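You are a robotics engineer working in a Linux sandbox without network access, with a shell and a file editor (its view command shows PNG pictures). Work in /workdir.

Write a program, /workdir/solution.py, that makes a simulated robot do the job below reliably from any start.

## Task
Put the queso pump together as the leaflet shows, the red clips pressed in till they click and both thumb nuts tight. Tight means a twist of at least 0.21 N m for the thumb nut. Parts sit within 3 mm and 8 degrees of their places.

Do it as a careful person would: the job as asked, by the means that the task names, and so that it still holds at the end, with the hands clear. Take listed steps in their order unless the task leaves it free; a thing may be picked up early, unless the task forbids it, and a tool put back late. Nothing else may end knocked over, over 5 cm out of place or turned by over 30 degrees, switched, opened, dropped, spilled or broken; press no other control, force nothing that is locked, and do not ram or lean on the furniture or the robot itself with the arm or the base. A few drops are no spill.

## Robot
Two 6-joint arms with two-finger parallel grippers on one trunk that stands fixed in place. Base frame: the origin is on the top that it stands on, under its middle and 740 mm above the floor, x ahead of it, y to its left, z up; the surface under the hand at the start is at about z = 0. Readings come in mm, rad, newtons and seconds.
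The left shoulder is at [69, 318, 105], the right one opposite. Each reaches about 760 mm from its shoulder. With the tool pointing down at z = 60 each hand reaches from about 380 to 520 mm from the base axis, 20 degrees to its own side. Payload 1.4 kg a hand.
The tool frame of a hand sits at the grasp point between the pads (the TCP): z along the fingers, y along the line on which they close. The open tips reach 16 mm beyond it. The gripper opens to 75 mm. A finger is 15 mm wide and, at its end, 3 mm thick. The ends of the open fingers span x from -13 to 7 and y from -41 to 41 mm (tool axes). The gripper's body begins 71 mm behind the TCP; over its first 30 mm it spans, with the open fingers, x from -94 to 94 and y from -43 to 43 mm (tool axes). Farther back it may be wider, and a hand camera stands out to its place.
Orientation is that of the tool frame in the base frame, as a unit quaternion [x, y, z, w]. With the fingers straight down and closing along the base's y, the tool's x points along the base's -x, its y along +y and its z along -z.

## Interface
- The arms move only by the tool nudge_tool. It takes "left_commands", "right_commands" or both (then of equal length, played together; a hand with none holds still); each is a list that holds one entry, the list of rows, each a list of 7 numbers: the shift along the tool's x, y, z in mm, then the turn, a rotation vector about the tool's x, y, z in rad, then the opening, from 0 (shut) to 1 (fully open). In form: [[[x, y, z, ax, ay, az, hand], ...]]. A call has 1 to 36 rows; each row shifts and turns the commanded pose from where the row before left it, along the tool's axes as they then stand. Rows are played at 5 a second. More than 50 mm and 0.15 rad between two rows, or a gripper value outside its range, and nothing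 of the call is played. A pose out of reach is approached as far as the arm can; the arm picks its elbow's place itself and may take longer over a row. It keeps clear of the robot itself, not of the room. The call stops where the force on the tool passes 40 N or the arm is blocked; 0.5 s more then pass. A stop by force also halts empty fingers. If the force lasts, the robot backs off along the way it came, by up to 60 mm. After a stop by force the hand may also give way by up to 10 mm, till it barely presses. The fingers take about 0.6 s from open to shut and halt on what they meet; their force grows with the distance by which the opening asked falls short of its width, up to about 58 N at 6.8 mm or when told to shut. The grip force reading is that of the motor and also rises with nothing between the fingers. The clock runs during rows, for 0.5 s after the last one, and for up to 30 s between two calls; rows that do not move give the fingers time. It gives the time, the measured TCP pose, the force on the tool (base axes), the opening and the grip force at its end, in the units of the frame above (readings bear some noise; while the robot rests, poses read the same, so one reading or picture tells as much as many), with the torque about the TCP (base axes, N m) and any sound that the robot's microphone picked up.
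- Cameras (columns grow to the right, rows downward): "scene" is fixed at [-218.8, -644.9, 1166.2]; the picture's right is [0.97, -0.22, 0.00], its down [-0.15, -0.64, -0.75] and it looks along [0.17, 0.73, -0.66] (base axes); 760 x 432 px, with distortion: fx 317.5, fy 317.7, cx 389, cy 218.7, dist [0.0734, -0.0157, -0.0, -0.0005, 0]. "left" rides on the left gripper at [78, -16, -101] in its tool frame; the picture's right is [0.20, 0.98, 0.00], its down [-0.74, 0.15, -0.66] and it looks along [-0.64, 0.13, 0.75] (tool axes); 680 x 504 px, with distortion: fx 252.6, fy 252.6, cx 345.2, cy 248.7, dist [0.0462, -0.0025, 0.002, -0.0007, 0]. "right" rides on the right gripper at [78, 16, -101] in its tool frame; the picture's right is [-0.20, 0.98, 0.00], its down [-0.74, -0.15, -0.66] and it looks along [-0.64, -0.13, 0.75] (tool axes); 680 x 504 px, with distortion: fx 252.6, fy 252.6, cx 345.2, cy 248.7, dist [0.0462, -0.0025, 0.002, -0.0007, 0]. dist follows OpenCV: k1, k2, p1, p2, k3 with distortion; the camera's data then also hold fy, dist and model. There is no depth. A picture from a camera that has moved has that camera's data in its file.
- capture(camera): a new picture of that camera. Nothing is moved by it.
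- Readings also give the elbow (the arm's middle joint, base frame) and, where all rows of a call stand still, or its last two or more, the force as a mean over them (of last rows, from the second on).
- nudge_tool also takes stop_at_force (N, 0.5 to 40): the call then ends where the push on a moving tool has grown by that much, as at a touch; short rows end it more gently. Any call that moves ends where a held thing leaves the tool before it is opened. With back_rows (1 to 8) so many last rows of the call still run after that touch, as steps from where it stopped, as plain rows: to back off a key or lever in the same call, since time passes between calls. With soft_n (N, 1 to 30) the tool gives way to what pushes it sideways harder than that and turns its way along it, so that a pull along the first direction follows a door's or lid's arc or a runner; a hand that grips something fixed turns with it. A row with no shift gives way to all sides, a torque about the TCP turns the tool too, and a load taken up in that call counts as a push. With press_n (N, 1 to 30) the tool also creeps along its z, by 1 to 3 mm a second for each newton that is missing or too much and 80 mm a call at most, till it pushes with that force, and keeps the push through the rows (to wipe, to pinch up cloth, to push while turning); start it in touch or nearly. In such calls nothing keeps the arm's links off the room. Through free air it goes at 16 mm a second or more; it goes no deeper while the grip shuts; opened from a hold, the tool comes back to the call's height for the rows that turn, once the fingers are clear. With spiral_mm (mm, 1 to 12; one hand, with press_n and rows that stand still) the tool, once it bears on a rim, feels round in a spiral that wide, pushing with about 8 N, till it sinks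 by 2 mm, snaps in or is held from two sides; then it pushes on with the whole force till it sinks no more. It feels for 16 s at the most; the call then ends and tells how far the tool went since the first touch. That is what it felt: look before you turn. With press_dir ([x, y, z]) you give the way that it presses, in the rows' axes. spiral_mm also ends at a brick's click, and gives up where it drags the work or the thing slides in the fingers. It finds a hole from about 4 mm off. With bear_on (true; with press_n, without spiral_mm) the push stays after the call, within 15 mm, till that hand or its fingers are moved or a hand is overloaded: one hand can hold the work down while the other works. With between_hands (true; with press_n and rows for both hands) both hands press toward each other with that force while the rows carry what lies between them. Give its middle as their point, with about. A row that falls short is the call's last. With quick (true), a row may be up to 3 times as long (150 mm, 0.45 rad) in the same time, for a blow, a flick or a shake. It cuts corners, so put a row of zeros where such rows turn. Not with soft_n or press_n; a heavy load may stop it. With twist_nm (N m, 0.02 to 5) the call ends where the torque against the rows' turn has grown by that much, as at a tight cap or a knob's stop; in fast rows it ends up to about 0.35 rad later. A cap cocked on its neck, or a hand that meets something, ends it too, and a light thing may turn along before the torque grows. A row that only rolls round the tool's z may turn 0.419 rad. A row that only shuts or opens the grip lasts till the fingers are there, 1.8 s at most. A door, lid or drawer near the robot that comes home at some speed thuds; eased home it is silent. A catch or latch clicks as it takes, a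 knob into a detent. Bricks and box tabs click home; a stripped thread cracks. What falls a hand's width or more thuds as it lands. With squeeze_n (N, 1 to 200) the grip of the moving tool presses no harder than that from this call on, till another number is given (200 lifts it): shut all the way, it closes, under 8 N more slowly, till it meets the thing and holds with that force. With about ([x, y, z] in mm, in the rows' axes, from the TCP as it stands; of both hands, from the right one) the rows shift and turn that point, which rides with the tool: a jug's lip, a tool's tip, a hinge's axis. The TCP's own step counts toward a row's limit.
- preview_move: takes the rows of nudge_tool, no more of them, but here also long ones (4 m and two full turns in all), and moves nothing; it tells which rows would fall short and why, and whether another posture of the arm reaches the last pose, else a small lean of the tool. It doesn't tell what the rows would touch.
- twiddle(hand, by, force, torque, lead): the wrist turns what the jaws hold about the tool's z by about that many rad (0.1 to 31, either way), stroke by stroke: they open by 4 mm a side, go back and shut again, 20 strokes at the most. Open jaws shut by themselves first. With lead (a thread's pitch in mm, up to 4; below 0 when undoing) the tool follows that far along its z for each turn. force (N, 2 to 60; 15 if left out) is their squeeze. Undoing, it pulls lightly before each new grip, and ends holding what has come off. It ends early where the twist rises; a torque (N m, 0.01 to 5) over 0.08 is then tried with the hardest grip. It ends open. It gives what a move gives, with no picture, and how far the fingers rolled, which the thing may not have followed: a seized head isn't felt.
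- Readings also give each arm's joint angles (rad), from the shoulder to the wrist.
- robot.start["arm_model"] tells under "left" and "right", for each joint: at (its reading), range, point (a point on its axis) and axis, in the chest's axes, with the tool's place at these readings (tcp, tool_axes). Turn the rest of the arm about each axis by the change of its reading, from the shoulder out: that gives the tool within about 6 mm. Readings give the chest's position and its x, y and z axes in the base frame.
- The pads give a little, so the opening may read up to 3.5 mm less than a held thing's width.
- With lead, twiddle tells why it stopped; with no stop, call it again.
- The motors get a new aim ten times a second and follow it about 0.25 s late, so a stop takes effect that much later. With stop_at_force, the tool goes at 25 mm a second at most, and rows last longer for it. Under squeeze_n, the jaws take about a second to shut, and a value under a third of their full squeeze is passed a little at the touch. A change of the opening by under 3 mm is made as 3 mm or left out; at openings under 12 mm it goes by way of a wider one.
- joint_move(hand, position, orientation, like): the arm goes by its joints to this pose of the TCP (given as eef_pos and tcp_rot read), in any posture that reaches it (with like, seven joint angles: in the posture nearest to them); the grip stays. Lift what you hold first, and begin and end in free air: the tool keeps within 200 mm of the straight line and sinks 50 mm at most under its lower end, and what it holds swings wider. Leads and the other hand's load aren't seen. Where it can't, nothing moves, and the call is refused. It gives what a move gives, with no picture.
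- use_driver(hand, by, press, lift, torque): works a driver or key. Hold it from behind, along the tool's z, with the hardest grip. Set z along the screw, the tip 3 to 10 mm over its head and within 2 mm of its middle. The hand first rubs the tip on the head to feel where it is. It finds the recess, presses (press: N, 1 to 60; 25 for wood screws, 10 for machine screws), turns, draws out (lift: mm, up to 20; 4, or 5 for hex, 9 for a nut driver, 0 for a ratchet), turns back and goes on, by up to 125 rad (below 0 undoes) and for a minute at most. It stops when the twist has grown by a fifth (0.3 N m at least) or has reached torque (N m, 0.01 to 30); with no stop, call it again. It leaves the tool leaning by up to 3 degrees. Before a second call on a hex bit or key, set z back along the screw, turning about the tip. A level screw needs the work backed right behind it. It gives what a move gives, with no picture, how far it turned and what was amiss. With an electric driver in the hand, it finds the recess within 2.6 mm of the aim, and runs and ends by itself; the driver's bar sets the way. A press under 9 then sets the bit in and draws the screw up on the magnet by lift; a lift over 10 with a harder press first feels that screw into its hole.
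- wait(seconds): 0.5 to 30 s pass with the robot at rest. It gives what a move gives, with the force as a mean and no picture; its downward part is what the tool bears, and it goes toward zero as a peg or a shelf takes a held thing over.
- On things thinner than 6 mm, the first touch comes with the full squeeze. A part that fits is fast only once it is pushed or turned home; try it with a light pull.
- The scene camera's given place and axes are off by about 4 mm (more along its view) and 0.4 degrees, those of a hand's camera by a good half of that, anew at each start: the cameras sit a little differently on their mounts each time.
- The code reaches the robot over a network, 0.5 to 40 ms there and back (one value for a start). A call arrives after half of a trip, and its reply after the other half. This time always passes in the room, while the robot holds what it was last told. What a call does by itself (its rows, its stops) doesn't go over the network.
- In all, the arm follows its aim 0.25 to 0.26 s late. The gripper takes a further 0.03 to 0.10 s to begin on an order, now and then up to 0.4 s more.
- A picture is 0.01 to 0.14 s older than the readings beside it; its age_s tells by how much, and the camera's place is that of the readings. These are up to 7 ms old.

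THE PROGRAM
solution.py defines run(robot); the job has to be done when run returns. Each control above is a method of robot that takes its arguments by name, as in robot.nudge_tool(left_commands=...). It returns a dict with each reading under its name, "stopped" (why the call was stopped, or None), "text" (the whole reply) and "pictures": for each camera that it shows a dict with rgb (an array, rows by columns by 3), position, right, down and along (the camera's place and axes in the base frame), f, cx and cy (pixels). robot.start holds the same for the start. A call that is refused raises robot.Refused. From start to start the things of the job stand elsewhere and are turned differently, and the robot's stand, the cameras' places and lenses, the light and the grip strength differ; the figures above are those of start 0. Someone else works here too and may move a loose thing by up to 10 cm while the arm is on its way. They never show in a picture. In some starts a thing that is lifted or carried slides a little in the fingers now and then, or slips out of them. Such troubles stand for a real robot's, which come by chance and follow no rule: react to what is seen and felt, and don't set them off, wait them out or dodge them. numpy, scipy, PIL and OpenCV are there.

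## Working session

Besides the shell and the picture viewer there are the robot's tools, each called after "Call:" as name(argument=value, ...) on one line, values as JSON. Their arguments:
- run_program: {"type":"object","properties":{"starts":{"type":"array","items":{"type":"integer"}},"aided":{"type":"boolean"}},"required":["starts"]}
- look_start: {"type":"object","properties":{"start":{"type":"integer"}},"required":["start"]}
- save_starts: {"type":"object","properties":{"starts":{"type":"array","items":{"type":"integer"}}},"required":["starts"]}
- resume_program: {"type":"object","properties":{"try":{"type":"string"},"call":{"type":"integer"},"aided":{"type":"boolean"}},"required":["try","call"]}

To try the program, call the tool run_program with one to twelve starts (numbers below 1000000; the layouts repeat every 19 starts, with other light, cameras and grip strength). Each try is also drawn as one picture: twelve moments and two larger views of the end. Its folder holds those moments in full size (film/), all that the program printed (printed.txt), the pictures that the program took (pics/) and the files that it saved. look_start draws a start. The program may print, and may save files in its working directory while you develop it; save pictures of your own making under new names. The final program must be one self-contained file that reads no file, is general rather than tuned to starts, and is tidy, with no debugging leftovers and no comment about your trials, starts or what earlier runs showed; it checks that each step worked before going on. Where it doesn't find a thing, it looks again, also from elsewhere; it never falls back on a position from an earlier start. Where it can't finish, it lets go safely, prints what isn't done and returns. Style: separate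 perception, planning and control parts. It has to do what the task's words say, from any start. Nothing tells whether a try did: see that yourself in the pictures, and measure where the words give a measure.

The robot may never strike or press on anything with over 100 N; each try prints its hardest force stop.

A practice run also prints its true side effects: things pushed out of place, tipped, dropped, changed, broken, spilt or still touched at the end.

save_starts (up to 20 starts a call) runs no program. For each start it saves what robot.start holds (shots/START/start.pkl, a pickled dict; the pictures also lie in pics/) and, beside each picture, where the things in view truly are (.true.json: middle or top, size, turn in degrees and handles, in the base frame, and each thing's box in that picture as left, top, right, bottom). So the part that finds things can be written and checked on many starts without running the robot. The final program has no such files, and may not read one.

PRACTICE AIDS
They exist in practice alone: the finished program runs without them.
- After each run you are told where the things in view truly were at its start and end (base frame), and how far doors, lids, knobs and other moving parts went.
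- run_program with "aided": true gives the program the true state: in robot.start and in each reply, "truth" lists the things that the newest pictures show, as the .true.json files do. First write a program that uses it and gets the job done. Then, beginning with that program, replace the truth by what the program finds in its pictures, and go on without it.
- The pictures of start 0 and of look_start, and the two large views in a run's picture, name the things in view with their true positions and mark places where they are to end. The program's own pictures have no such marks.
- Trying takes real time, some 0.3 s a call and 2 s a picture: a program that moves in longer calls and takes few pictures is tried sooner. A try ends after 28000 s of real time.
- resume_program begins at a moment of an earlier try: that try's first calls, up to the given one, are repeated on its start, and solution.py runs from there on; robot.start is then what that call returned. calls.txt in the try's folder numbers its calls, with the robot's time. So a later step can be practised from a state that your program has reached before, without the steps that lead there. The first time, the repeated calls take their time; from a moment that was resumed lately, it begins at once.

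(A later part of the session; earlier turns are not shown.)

Call:
resume_program(try="016_start36", call=141)

```text
start 36: the program ran to its end; ended at 251 s after 7 calls; force stops 0; side effects: queso rotor is still touched; picture: runs/020_start36/film.png
truly, at the start (base frame, mm): pump housing middle [223.0, 336.0, 68.0], turned -2.0 degrees; bronze bush middle [404.0, 388.0, 17.0], turned -48.0 degrees; black rotor middle [400.0, 523.0, 29.0], turned 147.0 degrees; white roller middle [429.0, 330.0, 22.0], turned -129.0 degrees; white roller middle [232.0, 474.0, 22.0], turned 9.0 degrees; white roller middle [231.0, 25.0, 22.0], turned 140.0 degrees; white roller middle [322.0, 34.0, 22.0], turned 10.0 degrees; blue retainer middle [181.0, 567.0, 22.0], turned -93.0 degrees; pump tube middle [330.0, 641.0, 19.0], turned -96.0 degrees; clear cover middle [411.0, 135.0, 35.0], turned -90.0 degrees; red tube clip middle [168.0, 465.0, 18.0], turned 32.0 degrees; red tube clip middle [257.0, 148.0, 18.0], turned 96.0 degrees; thumb nut middle [258.0, 204.0, 21.0], turned 125.0 degrees; thumb nut middle [277.0, 79.0, 21.0], turned 118.0 degrees; brown prep board middle [436.0, 350.0, 6.0], turned -90.0 degrees; queso pump leaflet middle [603.0, 350.0, 145.0], turned -90.0 degrees
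truly, at the end (base frame, mm): pump housing middle [223.0, 336.0, 68.0], turned -2.0 degrees; bronze bush middle [224.0, 347.0, 55.0], turned -146.0 degrees; black rotor middle [222.0, 347.0, 99.0], turned 179.0 degrees; white roller middle [429.0, 330.0, 22.0], turned -129.0 degrees; white roller middle [237.0, 362.0, 99.0], turned 85.0 degrees; white roller middle [207.0, 332.0, 98.0], turned -110.0 degrees; white roller middle [322.0, 34.0, 22.0], turned 10.0 degrees; blue retainer middle [181.0, 567.0, 22.0], turned -93.0 degrees; pump tube middle [330.0, 641.0, 19.0], turned -96.0 degrees; clear cover middle [411.0, 135.0, 35.0], turned -90.0 degrees; red tube clip middle [168.0, 465.0, 18.0], turned 32.0 degrees; red tube clip middle [257.0, 148.0, 18.0], turned 96.0 degrees; thumb nut middle [258.0, 204.0, 21.0], turned 125.0 degrees; thumb nut middle [277.0, 79.0, 21.0], turned 118.0 degrees; loose red shirt middle [272.0, -147.0, 44.0], its own corners (two of the hem, then the upper outer ends) [[177.0, -157.0, 5.0], [282.0, -128.0, 2.0], [192.0, -277.0, 12.0], [202.0, -88.0, 1.0]], the middle of its top edge [383.0, -180.0, 5.0], 12% lying open; brown prep board middle [436.0, 350.0, 6.0], turned -90.0 degrees
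time: 247.7
left_eef_pos: [208.5, 329.6, 84.3]
left_tcp_rot: [-0.366, 0.928, 0.008, 0.073]
left_wrist_force: [-0.3, -0.8, 3.0]
left_mean force: [-0.58, -0.1, 2.96]
left_torque: [0.09, -0.05, -0.01]
left_gripper_width: 24.8
left_gripper_force: 0.1
left_joint angles: [-0.293, -0.457, 0.0, 2.323, 1.133, 1.599, 0.456]
left_elbow: [-33.3, 271.9, 342.0]
right_eef_pos: [398.4, -295.0, 121.5]
right_tcp_rot: [0.003, 1.0, 0.005, -0.009]
right_wrist_force: [-0.9, 0.2, -0.4]
right_mean force: [-0.08, 0.05, -0.06]
right_torque: [0.02, 0.02, -0.02]
right_gripper_width: 75.0
right_gripper_force: 0.1
right_joint angles: [0.009, 0.45, 0.0, 1.288, 1.421, 1.56, 0.012]
right_elbow: [195.0, -299.1, 343.0]
left joints allow a turn about the tool's z of: [0.524, -1.745]
chest position: [-0.1, -0.0, 105.0]
chest axes: [[1.0, 0.0, 0.0], [0.0, 1.0, 0.0], [0.0, 0.0, 1.0]]
24.8 0.1 [-0.9, 0.5, -2.3] 248.6
25.0 0.0 [1.0, 1.5, -1.8] 249.6
25.0 0.1 [0.3, -0.8, -2.4] 250.5
```

```bash
cd /workdir && awk -F'[][ ]' '$2>=268 && $2<=335' runs/016_start27/log.txt | cut -c1-170; awk -F'[][ ]' '$2>=398 && $2<=445' runs/016_start27/log.txt | grep -v "  housing" | cut -c1-150
```

```text
[268 457s]   housing 0.89/1899 [ 0.2 -0.3 -0. ] [-0.   0.1 -0. ]deg
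[268 457s]   housing 0.88/1920 [-0.1  0.1  0.3] [-0.1 -0.1  0. ]deg
[268 457s]  at seat retainer 0.79 [ 0.2 -0.   0.9] [-0.1 -0.1  0.4]deg ['ov62', 'ov63']
[268 457s] DONE retainer
[268 457s] choose tube left cost 0.8 seat 0 w 14/28 at [396. 486.  31.] lean 0
[270 462s]  follow_part tube True 0.92/591 0.91/591 [431.6 563.8  20. ] tilt 0 ov64
[270 462s] choose tube left cost 0.5 seat 0 w 14/28 at [391. 488.  31.] lean 0
[276 472s]  land miss [-0.5  0.7 -3.2]
[278 473s]  first_held 0.14/495 [ 1.   0.  -2.9] [-0.   0.5  0. ]deg w 12.7 ov65
[280 475s]  follow_held 0.13/471 0.17/437 None w 12.7 ov66
[280 475s] !! tube: it does not show between the fingers
[282 476s]  follow_held 0.13/472 0.12/410 None w 12.7 ov67
[282 476s] !! tube: it does not show between the fingers
[284 477s]  follow_held 0.12/469 0.11/424 None w 12.7 ov68
[284 477s] !! tube: it does not show between the fingers
[285 478s] places 56 left cost 3.4 seat None w 14/28 at [157. 483.  27.] lean 0
[288 483s]  follow_held 0.16/447 0.13/461 None w 12.7 ov69
[292 488s] choose tube left cost 0.4 seat 0 w 14/28 at [157. 482.  30.] lean 0
[294 490s]  follow_part tube False 0.37/545 0.42/555 [229.  528.9  19. ] tilt 0 ov70
[294 490s] !! tube: it is not where it was
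[301 499s] hunt tube [229. 529.  19.] True [160. 572.  16.]
[302 499s] choose tube left cost 1.3 seat 0 w 14/26 at [ 87. 525.  19.] lean 7
[306 506s]  follow_part tube True 0.42/2490 0.54/1117 [159.  573.1  15.5] tilt 7 ov71
[306 506s] inspected tube ['ov72', 'ov73']
[307 506s] choose tube left cost 1.9 seat 0 w 14/28 at [ 88. 528.  20.] lean 7
[309 510s]  follow_part tube True 0.80/3080 0.90/581 [159.  573.1  18.1] tilt 7 ov74
[310 510s] choose tube left cost 0.5 seat 0 w 14/28 at [ 86. 526.  21.] lean 7
[312 514s]  land miss [-2.  -0.7 -0.3]
[314 516s]  first_held 0.92/470 [-1.8 -1.6  0.2] [0.2 0.1 0.7]deg w 13.0 ov75
[316 518s]  follow_held 0.95/471 0.95/471 [ 0.1  0.2 -0.1] [ 0.1  0.  -0.1]deg w 13.0 ov76
[316 518s] places 3 left cost 0.2 seat 0 w 14/28 at [235. 384.  88.] lean 0
[318 519s]   reply stopped in row 4 (left hand): the held thing left the tool; the commanded pose is now the measured one {}
[318 519s] !! tube: it has slipped in the fingers
[326 528s] hunt tube [219. 575. 109.] True [149. 571.  18.]
[327 528s] choose tube left cost 0.8 seat 0 w 14/28 at [ 76. 524.  20.] lean 7
[332 538s]  follow_part tube True 0.44/2496 0.81/1113 [149.4 570.9  17. ] tilt 6 ov77
[332 538s] inspected tube ['ov78', 'ov79']
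[333 538s] choose tube left cost 0.8 seat 0 w 14/28 at [ 76. 524.  20.] lean 6
[335 543s]  follow_part tube True 0.49/3093 0.87/589 [149.3 570.8  17.1] tilt 6 ov80
[399 651s]  land miss [-0.2  0.8 -0.5]
[401 653s]  first_held 0.92/191 [-0.7 -0.1 -3. ] [-0.6 -0.8 -1. ]deg w 11.5 ov100
[403 654s]  follow_held 0.89/191 0.88/191 [ 0.  -0.  -0.1] [ 0.  -0.1  0. ]deg w 11.2 ov101
[403 654s] places 9 left cost 0.8 seat 0 w 12/24 at [271. 380. 104.] lean 9
[407 660s]   run () tip miss [-1.4  1.8 -2.8] [-0.2  0.5  0.1]deg F [-0.7 -0.2  0.6]
[408 660s]  follow_held 0.82/194 0.82/194 [ 0.  -0.  -0.1] [0.1 0.1 0.1]deg w 11.2 ov102
[410 664s]   run () tip miss [-0.9  0.3  0.5] [ 0.1 -0.2 -0. ]deg F [1.2 0.5 0.6]
[411 664s]  follow_held 0.85/194 0.86/194 [ 0.1 -0.  -0.1] [-0.1  0.1  0.1]deg w 11.2 ov103
[413 669s]   run (11.5,) tip miss [ 3.2  0.4 -4.9] [ 0.5 -0.6  0. ]deg F [-0.8  0.7  8.7]
[414 673s]   wiggle (3,) [273.9 379.8 119.5] F [0.1 1.1 5.9]
[415 678s]   wiggle (5,) [274.3 379.3 119.4] F [-1.  -0.9  4.2]
[416 682s]   wiggle (7,) [274.4 379.2 119.3] F [-2.4  0.5  4.1]
[416 682s] !! clip: it sticks 15 mm above its seat
[419 684s]  follow_held 0.87/188 0.88/185 [-0.2  0.   0.1] [ 0.1 -0.2  0.1]deg w 11.2 ov104
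[419 684s] places 9 left cost 0.8 seat 0 w 12/24 at [271. 380. 104.] lean 9
[423 689s]   run () tip miss [ 0.9 -1.   0.1] [-0.1 -0.2 -0.3]deg F [0.1 1.  0. ]
[424 689s]  follow_held 0.89/191 0.78/221 [0.  0.  0.1] [-0.1  0.1 -0.1]deg w 11.2 ov105
[426 693s]   run () tip miss [-0.3  1.7 -1.1] [-0.2  0.2  0.2]deg F [1.  0.1 0.2]
[427 693s]  follow_held 0.89/191 0.88/194 [-0. -0. -0.] [ 0.1 -0.   0.1]deg w 11.2 ov106
[429 697s]   run () tip miss [-0.4 -0.9  1.1] [ 0.1 -0.  -0.2]deg F [0.8 0.2 0.9]
[430 697s]  follow_held 0.88/194 0.87/238 [ 0. -0. -0.] [0.  0.  0.2]deg w 11.2 ov107
[432 701s]   run () tip miss [-0.5  0.9  0. ] [-0.1  0.3  0.2]deg F [0.7 1.3 0.6]
[433 701s]  follow_held 0.89/194 0.88/194 [-0.  0. -0.] [-0.1 -0.  -0.1]deg w 11.2 ov108
[435 706s]   run (11.5,) tip miss [ 1.8 -0.2 -4.9] [ 0.1 -1.2 -0.2]deg F [-1.1  0.8  7.4]
[436 710s]   wiggle (3,) [270.9 300.6 119.4] F [-1.4  0.6  7.1]
[437 715s]   wiggle (5,) [272.6 302.9 119.5] F [-1.2  1.4  5.4]
[438 719s]   wiggle (7,) [272.9 302.7 119.5] F [-1.7  2.2  4.7]
[438 719s] !! clip: it sticks 15 mm above its seat
[441 721s]  follow_held 0.86/194 0.87/194 [ 0.  -0.1 -0. ] [ 0.1 -0.   0. ]deg w 11.2 ov109
[441 721s] places 9 left cost 0.8 seat 0 w 12/24 at [271. 380. 104.] lean 9
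[445 732s]   run () tip miss [ 0.5  0.1 -0.7] [ 0.1 -0.  -0. ]deg F [1.9 0.  0.8]
```

```bash
cd /workdir; ls; wc -l src/*.py; ls dev; ls runs | tail -30
```

```text
all_truth.txt
build.py
dev
pics
runs
shots
solution.py
src
start0
v.png
    39 src/00_head.py
    92 src/10_geometry.py
   292 src/20_shapes.py
   132 src/25_parts.py
   119 src/30_kinematics.py
   238 src/40_picture.py
   133 src/42_housing.py
    85 src/44_site.py
   197 src/46_parts.py
    88 src/48_tracking.py
   186 src/50_terrain.py
   173 src/55_grasping.py
    74 src/56_pushing.py
    54 src/58_views.py
   154 src/70_control.py
   157 src/75_touch.py
    88 src/80_crew.py
   114 src/82_finding.py
   240 src/85_handling.py
   100 src/90_job.py
  2755 total
__pycache__
arm0.py
ba.py
ba0.py
ba1.py
ba2.py
ba3.py
ba4.py
both.sh
cal1.py
cal11.pkl
cal2.py
cam.py
ck.py
data.py
fake.py
fing.py
fr.py
h_clip.py
h_collect.py
h_job.py
h_nut.py
h_prev.py
hook.py
kin.py
lay.py
mont.py
ov.py
pump.py
rec.py
sights.pkl
t_board.py
t_board2.py
t_cal.py
t_model.py
t_parts.py
t_plan.py
t_rad.py
t_route.py
t_seat.py
t_self.py
t_sight.py
t_twin.py
t_why.py
t_why2.py
t_why3.py
watch.py
x11.pkl
014_start6
015_start1
015_start11
015_start12
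015_start13
015_start14
015_start15
015_start17
015_start18
015_start3
015_start5
015_start8
015_start9
016_start19
016_start21
016_start22
016_start23
016_start26
016_start27
016_start28
016_start29
016_start32
016_start33
016_start35
016_start36
019_start1
019_start12
019_start5
019_start7
020_start36
```

```bash
cd /workdir; cat src/00_head.py src/10_geometry.py src/20_shapes.py src/25_parts.py src/30_kinematics.py
```

```text
"""Puts the queso pump together with two soft arms and their hand cameras.

Lengths are in mm, angles in rad, and a pose is a 4 x 4 matrix.  The parts of the program:

  Geometry    poses.
  Shapes      the pump's parts, the furniture and the hand, as convex solids with their edges.
  Kinematics  where an arm truly is, given its readings, and how to get it somewhere.
  Perception  finds things in pictures and fits their edges; calibrates the arms on the housing.
  Planning    chooses grasps, places to turn a part over, views and paths that touch nothing.
  Control     plays paths on the soft joints, grips and presses.
  Job         the leaflet's steps, each one checked before the next.
"""
from copy import copy
from dataclasses import dataclass, field, replace
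from functools import cached_property, lru_cache

import cv2
import numpy as np
from numpy.linalg import norm
from scipy.spatial import ConvexHull
from scipy.spatial.transform import Rotation

DEG = np.pi / 180


class Setback(Exception):
    """A step did not work out; the message says what was seen or felt."""


class Astray(Setback):
    """The housing is no longer where it was."""


class Slipped(Setback):
    """The robot has felt a held thing leave the fingers."""


class Lost(Exception):
    """The job cannot be finished."""
# ----------------------------------------------------------------------------------------------
# Geometry
# ----------------------------------------------------------------------------------------------

X, Y, Z = np.eye(3)


def unit(vectors):
    return vectors / np.maximum(norm(vectors, axis=-1, keepdims=True), 1e-9)


def shift(by):
    """The pose, or stack of poses, that only shifts."""
    by = np.asarray(by, float)
    poses = np.tile(np.eye(4), by.shape[:-1] + (1, 1))
    poses[..., :3, 3] = by
    return poses


def turn(axis, angles=1.0):
    """The pose, or stack of poses, that only turns: by the rotation vectors axis * angles."""
    vectors = np.asarray(axis, float) * np.asarray(angles, float)[..., None]
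    poses = shift(np.zeros_like(vectors))
    matrices = Rotation.from_rotvec(vectors.reshape(-1, 3)).as_matrix()
    poses[..., :3, :3] = matrices.reshape(vectors.shape + (3,))
    return poses


def turn_of(poses):
    """The rotation vectors of poses."""
    matrices = poses[..., :3, :3]
    return Rotation.from_matrix(matrices.reshape(-1, 3, 3)).as_rotvec().reshape(matrices.shape[:-1])


def place_of(poses):
    return poses[..., :3, 3]


def tilt_of(poses):
    """How far the z axes of poses lean from straight up."""
    return np.arccos(np.clip(poses[..., 2, 2], -1, 1))


def yaw_of(poses):
    return np.arctan2(poses[..., 1, 0] - poses[..., 0, 1], poses[..., 0, 0] + poses[..., 1, 1])


def inverse(poses):
    return np.linalg.inv(poses)


def apply(poses, points):
    """Points carried by a pose, or by each pose of a stack."""
    points = np.asarray(points, float)
    if points.ndim == 1:
        return poses[..., :3, :3] @ points + place_of(poses)
    return points @ np.swapaxes(poses[..., :3, :3], -1, -2) + place_of(poses)[..., None, :]


def turn_between(start, end):
    """The shortest turn that takes one direction into another."""
    axis = np.cross(start, end)
    angles = np.arctan2(norm(axis, axis=-1), np.sum(start * end, axis=-1))
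    return turn(unit(axis + 1e-7 * Y), angles)


def moved(pose, step, pivot):
    """A pose turned about a point by step[:3] and then shifted by step[3:]."""
    return shift(pivot + step[3:]) @ turn(step[:3]) @ shift(-pivot) @ pose


def step_between(start, end, point):
    """The turn between two poses and the shift of a point that rides with them."""
    return np.concatenate([turn_of(end @ inverse(start)),
                           apply(end, point) - apply(start, point)], axis=-1)


def ring(radius, angles, centre=(0, 0)):
    return np.asarray(centre) + radius * np.c_[np.cos(angles), np.sin(angles)]


def around(count):
    """Angles spread evenly over a full turn."""
    return np.arange(count) * 2 * np.pi / count


def lifted(outline, z):
    return np.c_[np.asarray(outline, float), np.full(len(outline), float(z))]


def rectangle(x0, x1, y0, y1):
    return np.array([(x0, y0), (x1, y0), (x1, y1), (x0, y1)], float)
# ----------------------------------------------------------------------------------------------
# Shapes
# ----------------------------------------------------------------------------------------------

class Body:
    """A rigid thing: a union of convex solids, and the lines that a camera sees of it."""

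    def __init__(self, spacing=2.5):
        self.spacing = spacing
        self.solids = []
        self.lines = []

    def solid(self, *corners):
        self.solids.append(np.vstack(corners))

    def line(self, start, end, radius=0.0):
        """A sharp edge or, with a radius, the two flanks of a rod with this axis."""
        start, end = np.asarray(start, float), np.asarray(end, float)
        count = max(1, round(norm(end - start) / self.spacing))
        for part in (np.arange(count) + 0.5) / count:
            for flank in {radius, -radius}:
                self.lines.append([*(start + part * (end - start)), *(end - start) / count, flank])

    def outline(self, corners, z, closed=True):
        corners = lifted(corners, z)
        for start, end in zip(corners, np.roll(corners, -1, 0)[:None if closed else -1]):
            self.line(start, end)

    def arc(self, radius, z, centre=(0, 0), span=2 * np.pi, thickness=0.0):
        """A round edge, or the flanks of a bent rod; its middle lies toward +x."""
        count = max(8, round(radius * span / self.spacing))
        for angle in ((np.arange(count) + 0.5) / count - 0.5) * span:
            along = np.array([-np.sin(angle), np.cos(angle), 0]) * radius * span / count
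            for flank in {thickness, -thickness}:
                self.lines.append([*ring(radius, [angle], centre)[0], z, *along, flank])

    def block(self, corners, z0, z1):
        """A prism whose edges are not drawn."""
        self.solid(lifted(corners, z0), lifted(corners, z1))

    def prism(self, corners, z0, z1):
        self.block(corners, z0, z1)
        self.outline(corners, z0)
        self.outline(corners, z1)
        for corner in corners:
            self.line((*corner, z0), (*corner, z1))

    def cylinder(self, radius, z0, z1, centre=(0, 0), bore=None):
        self.block(ring(radius, around(12 if radius < 9 else 20), centre), z0, z1)
        self.line((*centre, z0), (*centre, z1), radius)
        for z in (z0, z1):
            self.arc(radius, z, centre)
            if bore:
                self.arc(bore, z, centre)

    @cached_property
    def corners(self):
        return np.vstack(self.solids)

    @cached_property
    def middle(self):
        return (self.corners.min(0) + self.corners.max(0)) / 2

    @cached_property
    def radius(self):
        return norm(self.corners - self.middle, axis=1).max()

    @cached_property
    def samples(self):
        return np.array(self.lines)

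    @cached_property
    def faces(self):
        """The planes of all solids, and the index at which each solid's planes begin."""
        planes = [np.unique(ConvexHull(s).equations.round(3), axis=0) for s in self.solids]
        return np.vstack(planes).astype('f4'), np.cumsum([0] + [len(p) for p in planes[:-1]])

    def hides(self, points, eye, grown=-0.35):
        """For each point, whether the body stands between it and the eye."""
        rays = points - eye
        nearest = np.clip(rays @ (self.middle - eye) / np.sum(rays * rays, 1), 0, 1)
        hidden = norm(eye + nearest[:, None] * rays - self.middle, axis=1) < self.radius + 1
        if hidden.any():
            planes, firsts = self.faces
            at_point = planes[:, :3] @ points[hidden].T.astype('f4') + (planes[:, 3:] - grown)
            at_eye = planes[:, :3] @ eye[:, None].astype('f4') + (planes[:, 3:] - grown)
            crossing = at_point / (at_point - at_eye + 1e-9)
            enters = np.where(at_point > 0, np.where(at_eye > 0, 2, crossing), 0)
            leaves = np.where(at_eye > 0, crossing, 1)
            hidden[hidden] = (np.maximum.reduceat(enters, firsts) < np.minimum.reduceat(leaves, firsts)).any(0)
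        return hidden

    def edges(self, eye):
        """Points on the edges that show from an eye, and the piece of edge each stands for."""
        points, pieces, flank = self.samples[:, :3], self.samples[:, 3:6], self.samples[:, 6:]
        along = unit(pieces)
        toward = eye - points
        toward -= along * np.sum(toward * along, 1, keepdims=True)
        sine = np.clip(flank / (norm(toward, axis=1, keepdims=True) + 1e-6), -1, 1)
        toward = unit(toward)
        points = points + flank * (sine * toward + np.sqrt(1 - sine ** 2) * np.cross(along, toward))
        shown = ~self.hides(points, eye)
        return points[shown], pieces[shown]

    def skin(self, spacing):
        """Points spread over the surface."""
        points = []
        for corners in self.solids:
            for a, b, c in corners[ConvexHull(corners).simplices]:
                steps = np.linspace(0, 1, 2 + int(2 * max(norm(b - a), norm(c - a)) / spacing))
                s, t = (grid.ravel() for grid in np.meshgrid(steps, steps))
                inside = s + t <= 1.0001
                points.append(a + np.outer(s[inside], b - a) + np.outer(t[inside], c - a))
        points = np.vstack([self.corners] + points)
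        return points[np.unique(np.floor(points / spacing), axis=0, return_index=True)[1]]


# The housing's frame lies at the foot of the shaft, with x toward the round end of the race.
FLOOR, LEDGE, RACE_TOP, SHAFT_TOP, POST_TOP, STUD_TOP = 40.0, 58.0, 74.0, 89.3, 98.0, 116.0
CAVITY, RACE_INSIDE, RACE_OUTSIDE = 32.3, 47.65, 56.2
TUBE_BEND, TUBE_LEG = 39.5, 117.5
SLOT_X, POST_Y = -78.0, 72.0
PINS = rectangle(-15, 15, -15, 15)
BOARD_TOP = 12.0
LEAFLET_ON_BOARD = shift((74.5, 0, BOARD_TOP))


def housing_body():
    body = Body(spacing=3.0)
    front, back, width = -92.15, -63.8, 62.1
    slot0, slot1, channel0, channel1, notch0, notch1 = -84.45, -71.65, 31.85, 47.2, 23.1, 55.9
    body.block(rectangle(-95, 71, -85.5, 85.5), 0, FLOOR - 1.5)
    body.block(rectangle(-93.5, 69.5, -84, 84), 0, FLOOR)
    body.block(rectangle(front, back, -width, width), FLOOR, LEDGE)
    bend = np.linspace(-np.pi / 2, np.pi / 2, 11)
    for inner, outer, top in ((CAVITY, RACE_OUTSIDE, LEDGE), (RACE_INSIDE, RACE_OUTSIDE, RACE_TOP)):
        for angles in zip(bend, bend[1:]):
            body.block(np.vstack([ring(inner + 0.3, angles), ring(outer, angles)]), FLOOR, top)
        for side in (1, -1):
            body.block(rectangle(back - 1, 1, side * inner, side * outer), FLOOR, top)
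    body.block(rectangle(front, back, -notch0, notch0), LEDGE - 1, RACE_TOP)
    for x0, x1 in ((front, slot0), (slot1, back)):
        body.block(rectangle(x0, x1, -channel0, channel0), LEDGE - 1, RACE_TOP)
        for side in (1, -1):
            body.block(rectangle(x0, x1, side * channel1, side * width), LEDGE - 1, RACE_TOP)
    for side in (1, -1):
        mirror = np.array([1, side])
        body.block(rectangle(front, back, notch1, width) * mirror, LEDGE - 1, RACE_TOP)
        wall = [(0, RACE_OUTSIDE), (back, RACE_OUTSIDE), (back, width), (front, width),
                (front, channel1), (slot0, channel1), (slot0, notch1), (slot1, notch1),
                (slot1, RACE_INSIDE), (0, RACE_INSIDE)]
        island = [(front, 0), (front, channel0), (slot0, channel0), (slot0, notch0), (slot1, notch0),
                  (slot1, channel0), (back, channel0), (back, 0)]
        body.outline(wall * mirror, RACE_TOP, closed=False)
        body.outline(island * mirror, RACE_TOP, closed=False)
        body.line((back, side * CAVITY, LEDGE), (0, side * CAVITY, LEDGE))
        body.line((front, side * channel0, LEDGE), (front, side * channel1, LEDGE))
        for x in (front, back):
            body.line((x, side * width, FLOOR), (x, side * width, RACE_TOP))
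        body.cylinder(8, FLOOR, POST_TOP, (0, side * POST_Y))
        body.cylinder(2.55, POST_TOP, STUD_TOP, (0, side * POST_Y))
    for radius, z in ((RACE_OUTSIDE, RACE_TOP), (RACE_INSIDE, RACE_TOP), (CAVITY, LEDGE)):
        body.arc(radius, z, span=np.pi)
    body.prism(rectangle(-5, 5, -5, 5), FLOOR, SHAFT_TOP - 3)
    body.prism(rectangle(-3.5, 3.5, -3.5, 3.5), SHAFT_TOP - 0.8, SHAFT_TOP)
    return body


def ring_body(radius, bore, height):
    body = Body(spacing=1.8)
    body.cylinder(radius, 0, height, bore=bore)
    return body


def rotor_body():
    body = Body(spacing=2.2)
    body.cylinder(29, 0, 5)
    body.cylinder(10.3, 5, 25)
    body.outline(rectangle(-5.3, 5.3, -5.3, 5.3), 25)
    for pin in PINS:
        body.block(ring(3, around(8), pin), 5, 32)
        body.line((*pin, 5), (*pin, 31), 3)
        body.arc(1.6, 33.6, pin)
    return body


def retainer_body():
    body = Body(spacing=2.0)
    body.cylinder(11.5, 0, 20)
    body.outline(rectangle(-5.3, 5.3, -5.3, 5.3), 20)
    for pin in PINS:
        body.cylinder(7.3, 0, 5.6, pin, bore=3.4)
        spoke = apply(turn(Z, np.arctan2(pin[1], pin[0])), lifted(rectangle(9, 17, -4.2, 4.2), 0))
        body.prism(spoke[:, :2], 0, 5.6)
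    return body


def tube_body():
    body = Body(spacing=4.0)
    section = ring(7, around(8), (TUBE_BEND, 7))
    section = np.c_[section[:, 0], np.zeros(8), section[:, 1]]
    sections = apply(turn(Z, np.linspace(-np.pi / 2, np.pi / 2, 9)), section)
    sections = [sections[0] - TUBE_LEG * X, *sections, sections[-1] - TUBE_LEG * X]
    for pair in zip(sections, sections[1:]):
        body.solid(*pair)
    body.arc(TUBE_BEND, 7, span=np.pi, thickness=7)
    for y in (TUBE_BEND, -TUBE_BEND):
        body.line((-TUBE_LEG, y, 7), (0, y, 7), 7)
        rim = np.c_[np.full(10, -TUBE_LEG), ring(7.1, around(10), (y, 7))]
        for pair in zip(rim, np.roll(rim, 1, 0)):
            body.line(*pair)
    return body


def clip_body():
    """Stands on its legs, which lie apart along y."""
    body = Body(spacing=2.0)
    body.block(rectangle(-6, 6, -16, 16), 15, 33)
    half = np.array([(16, 33), (16, 1.5), (14.5, 0), (8, 0), (8, 15)])
    profile = np.vstack([half, half[::-1] * (-1, 1)])
    for side in (1, -1):
        leg = np.vstack([half * (side, 1), [(side * 8, 33)]])
        body.solid(*(np.c_[np.full(len(leg), x), leg] for x in (-6, 6)))
    for start, end in zip(profile, np.roll(profile, -1, 0)):
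        body.line((-6, *start), (6, *start))
        for x in (-6, 6):
            body.line((x, *start), (x, *end))
    return body


def cover_body():
    body = Body(spacing=3.5)
    body.prism(rectangle(-60, 60, -86, 86), 24, 28)
    body.prism(rectangle(-5.4, 5.4, -23.4, 23.4), 28, 46)
    bend = ring(56, np.linspace(-np.pi / 2, np.pi / 2, 9))
    body.block(np.vstack([bend, [(-60, 56), (-60, -56)]]), 0, 24)
    for y in (POST_Y, -POST_Y):
        body.arc(3.75, 28, (0, y))
    return body


def nut_body():
    """Stands on its collar."""
    body = Body(spacing=1.8)
    body.cylinder(14.7, 5, 18, bore=3.0)
    body.cylinder(9, 0, 5, bore=3.0)
    return body


def board_body():
    body = Body(spacing=12.0)
    body.prism(rectangle(-270, 270, -330, 330), 0, BOARD_TOP)
    return body


def leaflet_body():
    """The leaflet on its stand: a wedge with the frame at the middle of its lower front edge."""
    body = Body(spacing=12.0)
    face = np.array([(0, -210, 0), (0, 210, 0), (193, 210, 265), (193, -210, 265)])
    body.solid(face, face * (1, 1, 0))
    for pair in zip(face, np.roll(face, 1, 0)):
        body.line(*pair)
    return body


HOUSING, BOARD, LEAFLET = housing_body(), board_body(), leaflet_body()

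FULL_OPENING = 75.0
FINGERTIP = np.array([-1.0, 0.0, 16.0])
# A finger's sections in the tool frame: z, least and greatest x, thickness.
FINGER = ((16, -7, 5, 3), (0, -15, 7.5, 5.5), (-12, -21, 9, 8), (-30, -34, 10, 16.5),
          (-50, -48, 10, 27), (-62, -66, 10, 29))


def fingers_body(opening, sections=FINGER):
    body = Body()
    for side in (1, -1):
        cuts = [lifted(rectangle(x0, x1, side * opening / 2, side * (opening / 2 + thick)), z)
                for z, x0, x1, thick in sections]
        for pair in zip(cuts, cuts[1:]):
            body.solid(*pair)
    return body


@lru_cache(maxsize=None)
def hand_body(opening, sections=FINGER):
    """The fingers, their slides and the gripper's body."""
    body = fingers_body(opening, sections)
    body.block(rectangle(-92, 10, -opening / 2 - 29, opening / 2 + 29), -71, -62)
    body.block(rectangle(-94, 6, -45, 45), -105, -71)
    body.block(ring(33, around(12), (-44, 0)), -195, -105)
    return body
# ----------------------------------------------------------------------------------------------
# The pump's parts: how each can lie, where it is held and where it goes
# ----------------------------------------------------------------------------------------------

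DOWN = turn(Y, np.pi)


@dataclass(eq=False)
class Grasp:
    """A pose of the tool in a part's frame, the width held, and how unwelcome the grasp is."""
    pose: np.ndarray
    width: float
    cost: float = 0.0
    mounting_cost: float = 0.0       # on top of that, for putting the part in with it


def grasps(spot, width, leans, beyond, yaw=0.0, roll=0.0, cost=0.0, mounting_cost=0.0):
    """Grasps whose fingers close on a spot along y, turned by yaw and roll, and lean about that line.

    The fingertips reach past the spot by one of the lengths in beyond, the first being best.
    """
    return [Grasp(shift(spot) @ turn(Z, yaw * DEG) @ turn(X, roll * DEG) @ turn(Y, lean * DEG) @ DOWN @ shift(reach * Z - FINGERTIP),
                  width, cost + 0.3 * rank, mounting_cost)
            for lean in leans for rank, reach in enumerate(beyond)]


@dataclass(eq=False)
class Kind:
    """A kind of part.  Its frame lies at the middle of its underside as it is put in."""
    name: str
    body: Body
    mark: tuple                      # a colour, the outlines that have it from above, their height
    seats: np.ndarray                # its poses in the housing's frame
    entry: float                     # how far above its seat it first meets what guides it
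    grasps: list
    alike: int = 1                   # in how many turns about its z it is the same; 0: in all
    reversible: bool = False         # whether it may go in either way up
    rests: tuple = (np.eye(4),)      # the ways in which it can lie on a level top
    twins: tuple = ()                # turns about its middle after which it looks much the same
    squeeze: float = 30.0

    @cached_property
    def symmetries(self):
        turns = turn(Z, around(self.alike or 24))
        over = shift(self.body.middle) @ turn(Y, np.pi) @ shift(-self.body.middle)
        return np.vstack([turns, over @ turns]) if self.reversible else turns

    @cached_property
    def skin(self):
        return self.body.skin(6.0)

    @property
    def large(self):
        return self.body.radius > 60

    def laid(self, turns, centre, height):
        """Poses with these turns, the part's middle over a centre and its lowest point at a height."""
        poses = turns @ shift(-self.body.middle)
        lowest = apply(poses, self.body.corners)[..., 2].min(-1)
        return shift(np.multiply.outer(height - lowest, Z) + (*centre[:2], 0)) @ poses

    def lying(self, step):
        """All the turns in which the part can rest, a step of yaw apart."""
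        turns = []
        for rest in self.rests:
            alike = self.alike if abs(rest[2, 2]) > 0.5 else 2 if self.reversible else 1
            turns.append(turn(Z, np.arange(0, 2 * np.pi / alike - 1e-6, step) if alike else np.zeros(1)) @ rest)
        return np.vstack(turns)

    def tumbled(self, step):
        """Turns that cover every way in which the part may lean, about a step apart."""
        steepest = np.pi / 2 if self.reversible else np.pi if len(self.rests) > 1 else np.pi / 3
        spins = turn(Z, np.arange(0, 2 * np.pi / self.alike - 1e-6, step) if self.alike else np.zeros(1))
        return np.vstack([turn(Z, way) @ turn(Y, lean) @ spins for lean in np.arange(step, steepest + 0.1, step)
                          for way in around(round(2 * np.pi * np.sin(lean) / step))])

    def rests_flat(self, pose):
        return any(abs(pose[2, :3] @ rest[2, :3]) > 0.999 if self.alike else abs(abs(pose[2, 2]) - abs(rest[2, 2])) < 1e-3 + 0.03 * (abs(rest[2, 2]) < 0.5)
                   for rest in self.rests)

    def lowest(self, pose):
        """The middle of the end that points down."""
        return 2 * self.body.middle * Z * (pose[2, 2] < 0)

    def nearest_alike(self, pose, other):
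        """Of the poses that are the same as one for this part, that which is turned most like another."""
        poses = pose @ self.symmetries
        pose = poses[np.sum(poses[:, :3, :3] * other[:3, :3], axis=(1, 2)).argmax()]
        return pose if self.alike else pose @ turn(Z, yaw_of(inverse(pose) @ other))

    def tidied(self, pose):
        """The same pose, with a round part spun so that its y is level."""
        if self.alike or abs(pose[2, 2]) > 0.9995:
            return pose
        return pose @ turn(Z, np.arctan2(-pose[2, 1], -pose[2, 0]))


def seats_at(height, places=((0, 0),)):
    return shift(lifted(places, height))


def disc(radius):
    return [ring(radius, around(16))]


UPRIGHT, ON_SIDE, UPSIDE_DOWN = np.eye(4), turn(Y, np.pi / 2), turn(Y, np.pi)
SLIGHT, STEEP, ALL_ROUND = range(-40, 41, 10), range(-50, 51, 10), range(-180, 180, 10)

BUSH = Kind('bush', ring_body(17.75, 8.3, 9), ('golden', disc(17), 9), seats_at(FLOOR), SHAFT_TOP - FLOOR,
            grasps((0, 0, 4.5), 35, SLIGHT, (2.5, 1, -0.5, -2)), alike=0, reversible=True)
ROTOR = Kind('rotor', rotor_body(), ('black', disc(29), 6), seats_at(49), SHAFT_TOP - 49,
             grasps((0, 0, 22), 48.4, SLIGHT, (6, 2), yaw=45), alike=4, squeeze=40.0)
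ROLLER = Kind('roller', ring_body(9.6, 3.25, 20), ('white', disc(10), 17), seats_at(54, PINS), 29,
              grasps((0, 0, 12), 19.2, range(-140, 141, 10), (4.5, 2.5)) + grasps((0, 0, 15), 19.2, STEEP, (2, 0), cost=1.5),
              alike=0, reversible=True, rests=(UPRIGHT, ON_SIDE))
RETAINER = Kind('retainer', retainer_body(), ('blue', disc(20), 8), seats_at(74), SHAFT_TOP - 74,
                [grasp for yaw in range(0, 90, 15) for grasp in grasps((0, 0, 15), 23, SLIGHT, (4,), yaw)], alike=4)
TUBE = Kind('tube', tube_body(), ('golden', [solid[:, :2] for solid in tube_body().solids], 7), seats_at(LEDGE), RACE_TOP - LEDGE,
            [grasp for y in (TUBE_BEND, -TUBE_BEND) for yaw in (0, 180) for x in (-108, -111, -60, -15)
             for grasp in grasps((x, y, 7), 14, SLIGHT, (4.5, 2.5), yaw)], squeeze=40.0)
CLIP = Kind('clip', clip_body(), ('red', disc(16), 10), seats_at(LEDGE, [(SLOT_X, TUBE_BEND), (SLOT_X, -TUBE_BEND)]), RACE_TOP - LEDGE,
            grasps((0, 0, 24), 32, ALL_ROUND, (3, 1, -1, -2.5), mounting_cost=8) + grasps((0, 0, 27), 12, ALL_ROUND, (5,), yaw=90)
            + [grasp for roll in (90, -90) for grasp in grasps((0, 0, 16.5), 33, range(40, 141, 10), (3, 1, -1), roll=roll)], alike=2,
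            rests=(UPRIGHT, ON_SIDE, UPSIDE_DOWN, turn(X, np.pi / 2)), twins=tuple(turn(X, around(4)[1:])))
COVER = Kind('cover', cover_body(), ('black', [rectangle(-6, 6, -23, 23)], 38), seats_at(RACE_TOP), STUD_TOP - POST_TOP,
             [grasp for yaw, width in ((0, 46.8), (90, 10.8), (180, 46.8), (270, 10.8))
              for grasp in grasps((0, 0, 38), width, range(-30, 31, 10), (5,), yaw)], squeeze=45.0)
NUT = Kind('nut', nut_body(), ('black or golden', disc(15), 14), seats_at(POST_TOP + 4, [(0, POST_Y), (0, -POST_Y)]), STUD_TOP - POST_TOP - 4,
           grasps((0, 0, 11.5), 29.5, ALL_ROUND, (4.5, 2.5)) + grasps((0, 0, 13.5), 29.5, STEEP, (2, 0), cost=1.5),
           alike=0, rests=(UPRIGHT, ON_SIDE, UPSIDE_DOWN), twins=(UPSIDE_DOWN,))
THREAD, PITCH = 6.5, 1.0             # a nut slips over the rest of its stud
STEPS = (BUSH, ROTOR, ROLLER, RETAINER, TUBE, CLIP, COVER, NUT)
# ----------------------------------------------------------------------------------------------
# Kinematics
# ----------------------------------------------------------------------------------------------

# An arm with its upper arm upright and the tool straight ahead: each joint's axis and its
# place from the joint before.  All angles in this program count from that posture.
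AXES = (Z, Y, Y, Y, Z, X)
LINKS = np.array([(0, 0, 0), (20, 0, 105), (0, 0, 264), (245, 0, 60), (74, 0, 0), (0, 0, 0)], float)
TOOL = shift((166.3, 0, -44)) @ turn(Y, np.pi / 2)
UPRIGHT_READING = np.array([0, 0, np.pi / 2, 0, np.pi / 2, 0])
READ_JOINTS = [0, 1, 3, 4, 5, 6]
MIRROR = {'left': np.array([-1, 1, 1, 1, 1, -1]), 'right': np.array([1, 1, 1, 1, -1, 1])}
FOOT = {'left': np.array([60.0, 300.0, 0.0]), 'right': np.array([60.0, -300.0, 0.0])}
# The weight of each link in N, and its middle in that link's frame.
WEIGHTS = ((1, 14.4, (0, 0, 132)), (2, 9.6, (122, 0, 30)), (3, 4.6, (37, 0, 20)),
           (4, 3.9, (35, 0, 0)), (5, 6.9, (66, 0, 0)))
STIFFNESS = np.array([80.0, 80.0, 80.0, 10.0, 10.0, 10.0])


def link_frames(joints):
    """The frames of the six links and of the tool, from the arm's foot."""
    frames, frame = [], np.eye(4)
    for index, (axis, link) in enumerate(zip(AXES, LINKS)):
        frame = frame @ shift(link) @ turn(axis, joints[..., index])
        frames.append(frame)
    return frames + [frame @ TOOL]


def joints_for(tools):
    """The angles that put the tool at poses taken from the arm's foot; NaN where too far."""
    hands = tools @ inverse(TOOL)
    x, y, z = np.moveaxis(place_of(hands), -1, 0)
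    swing = np.arctan2(y, x)
    wrist = turn(Z, -swing) @ hands
    pitch = np.arctan2(-wrist[..., 2, 0], wrist[..., 0, 0]) % (2 * np.pi)
    pitch = np.where(pitch > 1.25 * np.pi, pitch - 2 * np.pi, pitch)
    out = np.hypot(x, y) - LINKS[1, 0] - LINKS[4, 0] * np.cos(pitch)
    up = z - LINKS[1, 2] + LINKS[4, 0] * np.sin(pitch)
    upper, fore, span = norm(LINKS[2]), norm(LINKS[3]), np.hypot(out, up)
    with np.errstate(invalid='ignore'):
        shoulder = np.arctan2(out, up) - np.arccos((upper ** 2 + span ** 2 - fore ** 2) / (2 * upper * span))
        elbow = np.arccos((span ** 2 - upper ** 2 - fore ** 2) / (2 * upper * fore))
    elbow = elbow - np.arctan2(LINKS[3, 0], LINKS[3, 2])
    return np.stack([swing, shoulder, elbow, pitch - shoulder - elbow,
                     np.arcsin(np.clip(wrist[..., 1, 0], -1, 1)),
                     np.arctan2(-wrist[..., 1, 2], wrist[..., 1, 1])], axis=-1)


def jacobian(joints):
    """How the tool turns (rows 0 to 2) and shifts (rows 3 to 5) with each joint."""
    frames = link_frames(joints)
    axes = np.array([frame[:3, :3] @ axis for frame, axis in zip(frames, AXES)])
    return np.c_[axes, np.cross(axes, place_of(frames[6]) - place_of(np.array(frames[:6])))].T


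def gravity_torques(joints):
    """What the arm's own weight puts on each joint, in N m."""
    frames = link_frames(joints)
    torques = np.zeros(np.shape(joints))
    for link, weight, middle in WEIGHTS:
        for index in range(1, link + 1):
            lever = apply(frames[link], middle) - place_of(frames[index])
            axis = frames[index][..., :3, :3] @ AXES[index]
            torques[..., index] += np.sum(np.cross(lever, -weight * Z) * axis, -1) / 1000
    return torques


class ArmModel:
    """One arm, with the errors that lie between its motors' readings and its true pose.

    The errors come six at a time: the joints' zeros, the turn and shift of the arm's foot,
    those of the camera's mount, the joints' give in rad per N m, and their play.
    """

    GIVE = np.array([0, 0.6, 0.5, 4, 3, 3]) * 1e-3
    PLAY = np.array([0.15, 0.15, 0.15, 0.15, 0.11, 0.07]) * DEG
    USUAL = np.r_[np.zeros(7), -0.85 * DEG, np.zeros(10), GIVE, PLAY]
    SPREAD = np.r_[np.array([1, 1, 1, 3, 3, 3, 0.3, 0.3, 0.1]) * DEG, 12, 6, 5,
                   np.full(3, 0.3 * DEG), np.full(3, 2.0), GIVE / 2 + 1e-5, PLAY / 2]

    def __init__(self, side, ranges, mount, sample_picture):
        self.side, self.mount, self.sample_picture = side, mount, sample_picture
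        limits = (np.array(ranges)[READ_JOINTS].T - UPRIGHT_READING) * MIRROR[side]
        self.low, self.high = limits.min(0), limits.max(0)
        self.errors = self.USUAL.copy()

    @property
    def foot(self):
        return shift(FOOT[self.side] + self.errors[9:12]) @ turn(self.errors[6:9])

    @property
    def camera(self):
        """The camera's pose in the tool frame."""
        return moved(self.mount, self.errors[12:18], place_of(self.mount))

    def slip(self, joints, heading):
        """True angles less read ones, after the motors last went the way of heading (-1 to 1)."""
        load = gravity_torques(joints)
        slack = np.clip(load / 0.05 - heading, -1, 1)
        return self.errors[:6] + self.errors[18:24] * load + self.errors[24:] * slack

    def tool(self, joints):
        return self.foot @ link_frames(joints)[6]

    def solve(self, tools):
        return joints_for(inverse(self.foot) @ tools)

    def room(self, joints):
        """How far true angles stay from the nearest limit; below zero if out of reach."""
        zero = self.errors[:6]
        room = np.minimum(joints - self.low - np.maximum(zero, 0), self.high + np.minimum(zero, 0) - joints)
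        return np.nan_to_num(room.min(-1), nan=-1.0)

    def raised(self, joints, height):
        """The posture with the tool higher by so much and the wrist's joints as they were."""
        joints = joints.copy()
        for _ in range(4):
            joints[1:3] += np.linalg.lstsq(jacobian(joints)[3:, 1:3], height / 4 * Z, rcond=None)[0]
        return joints
```

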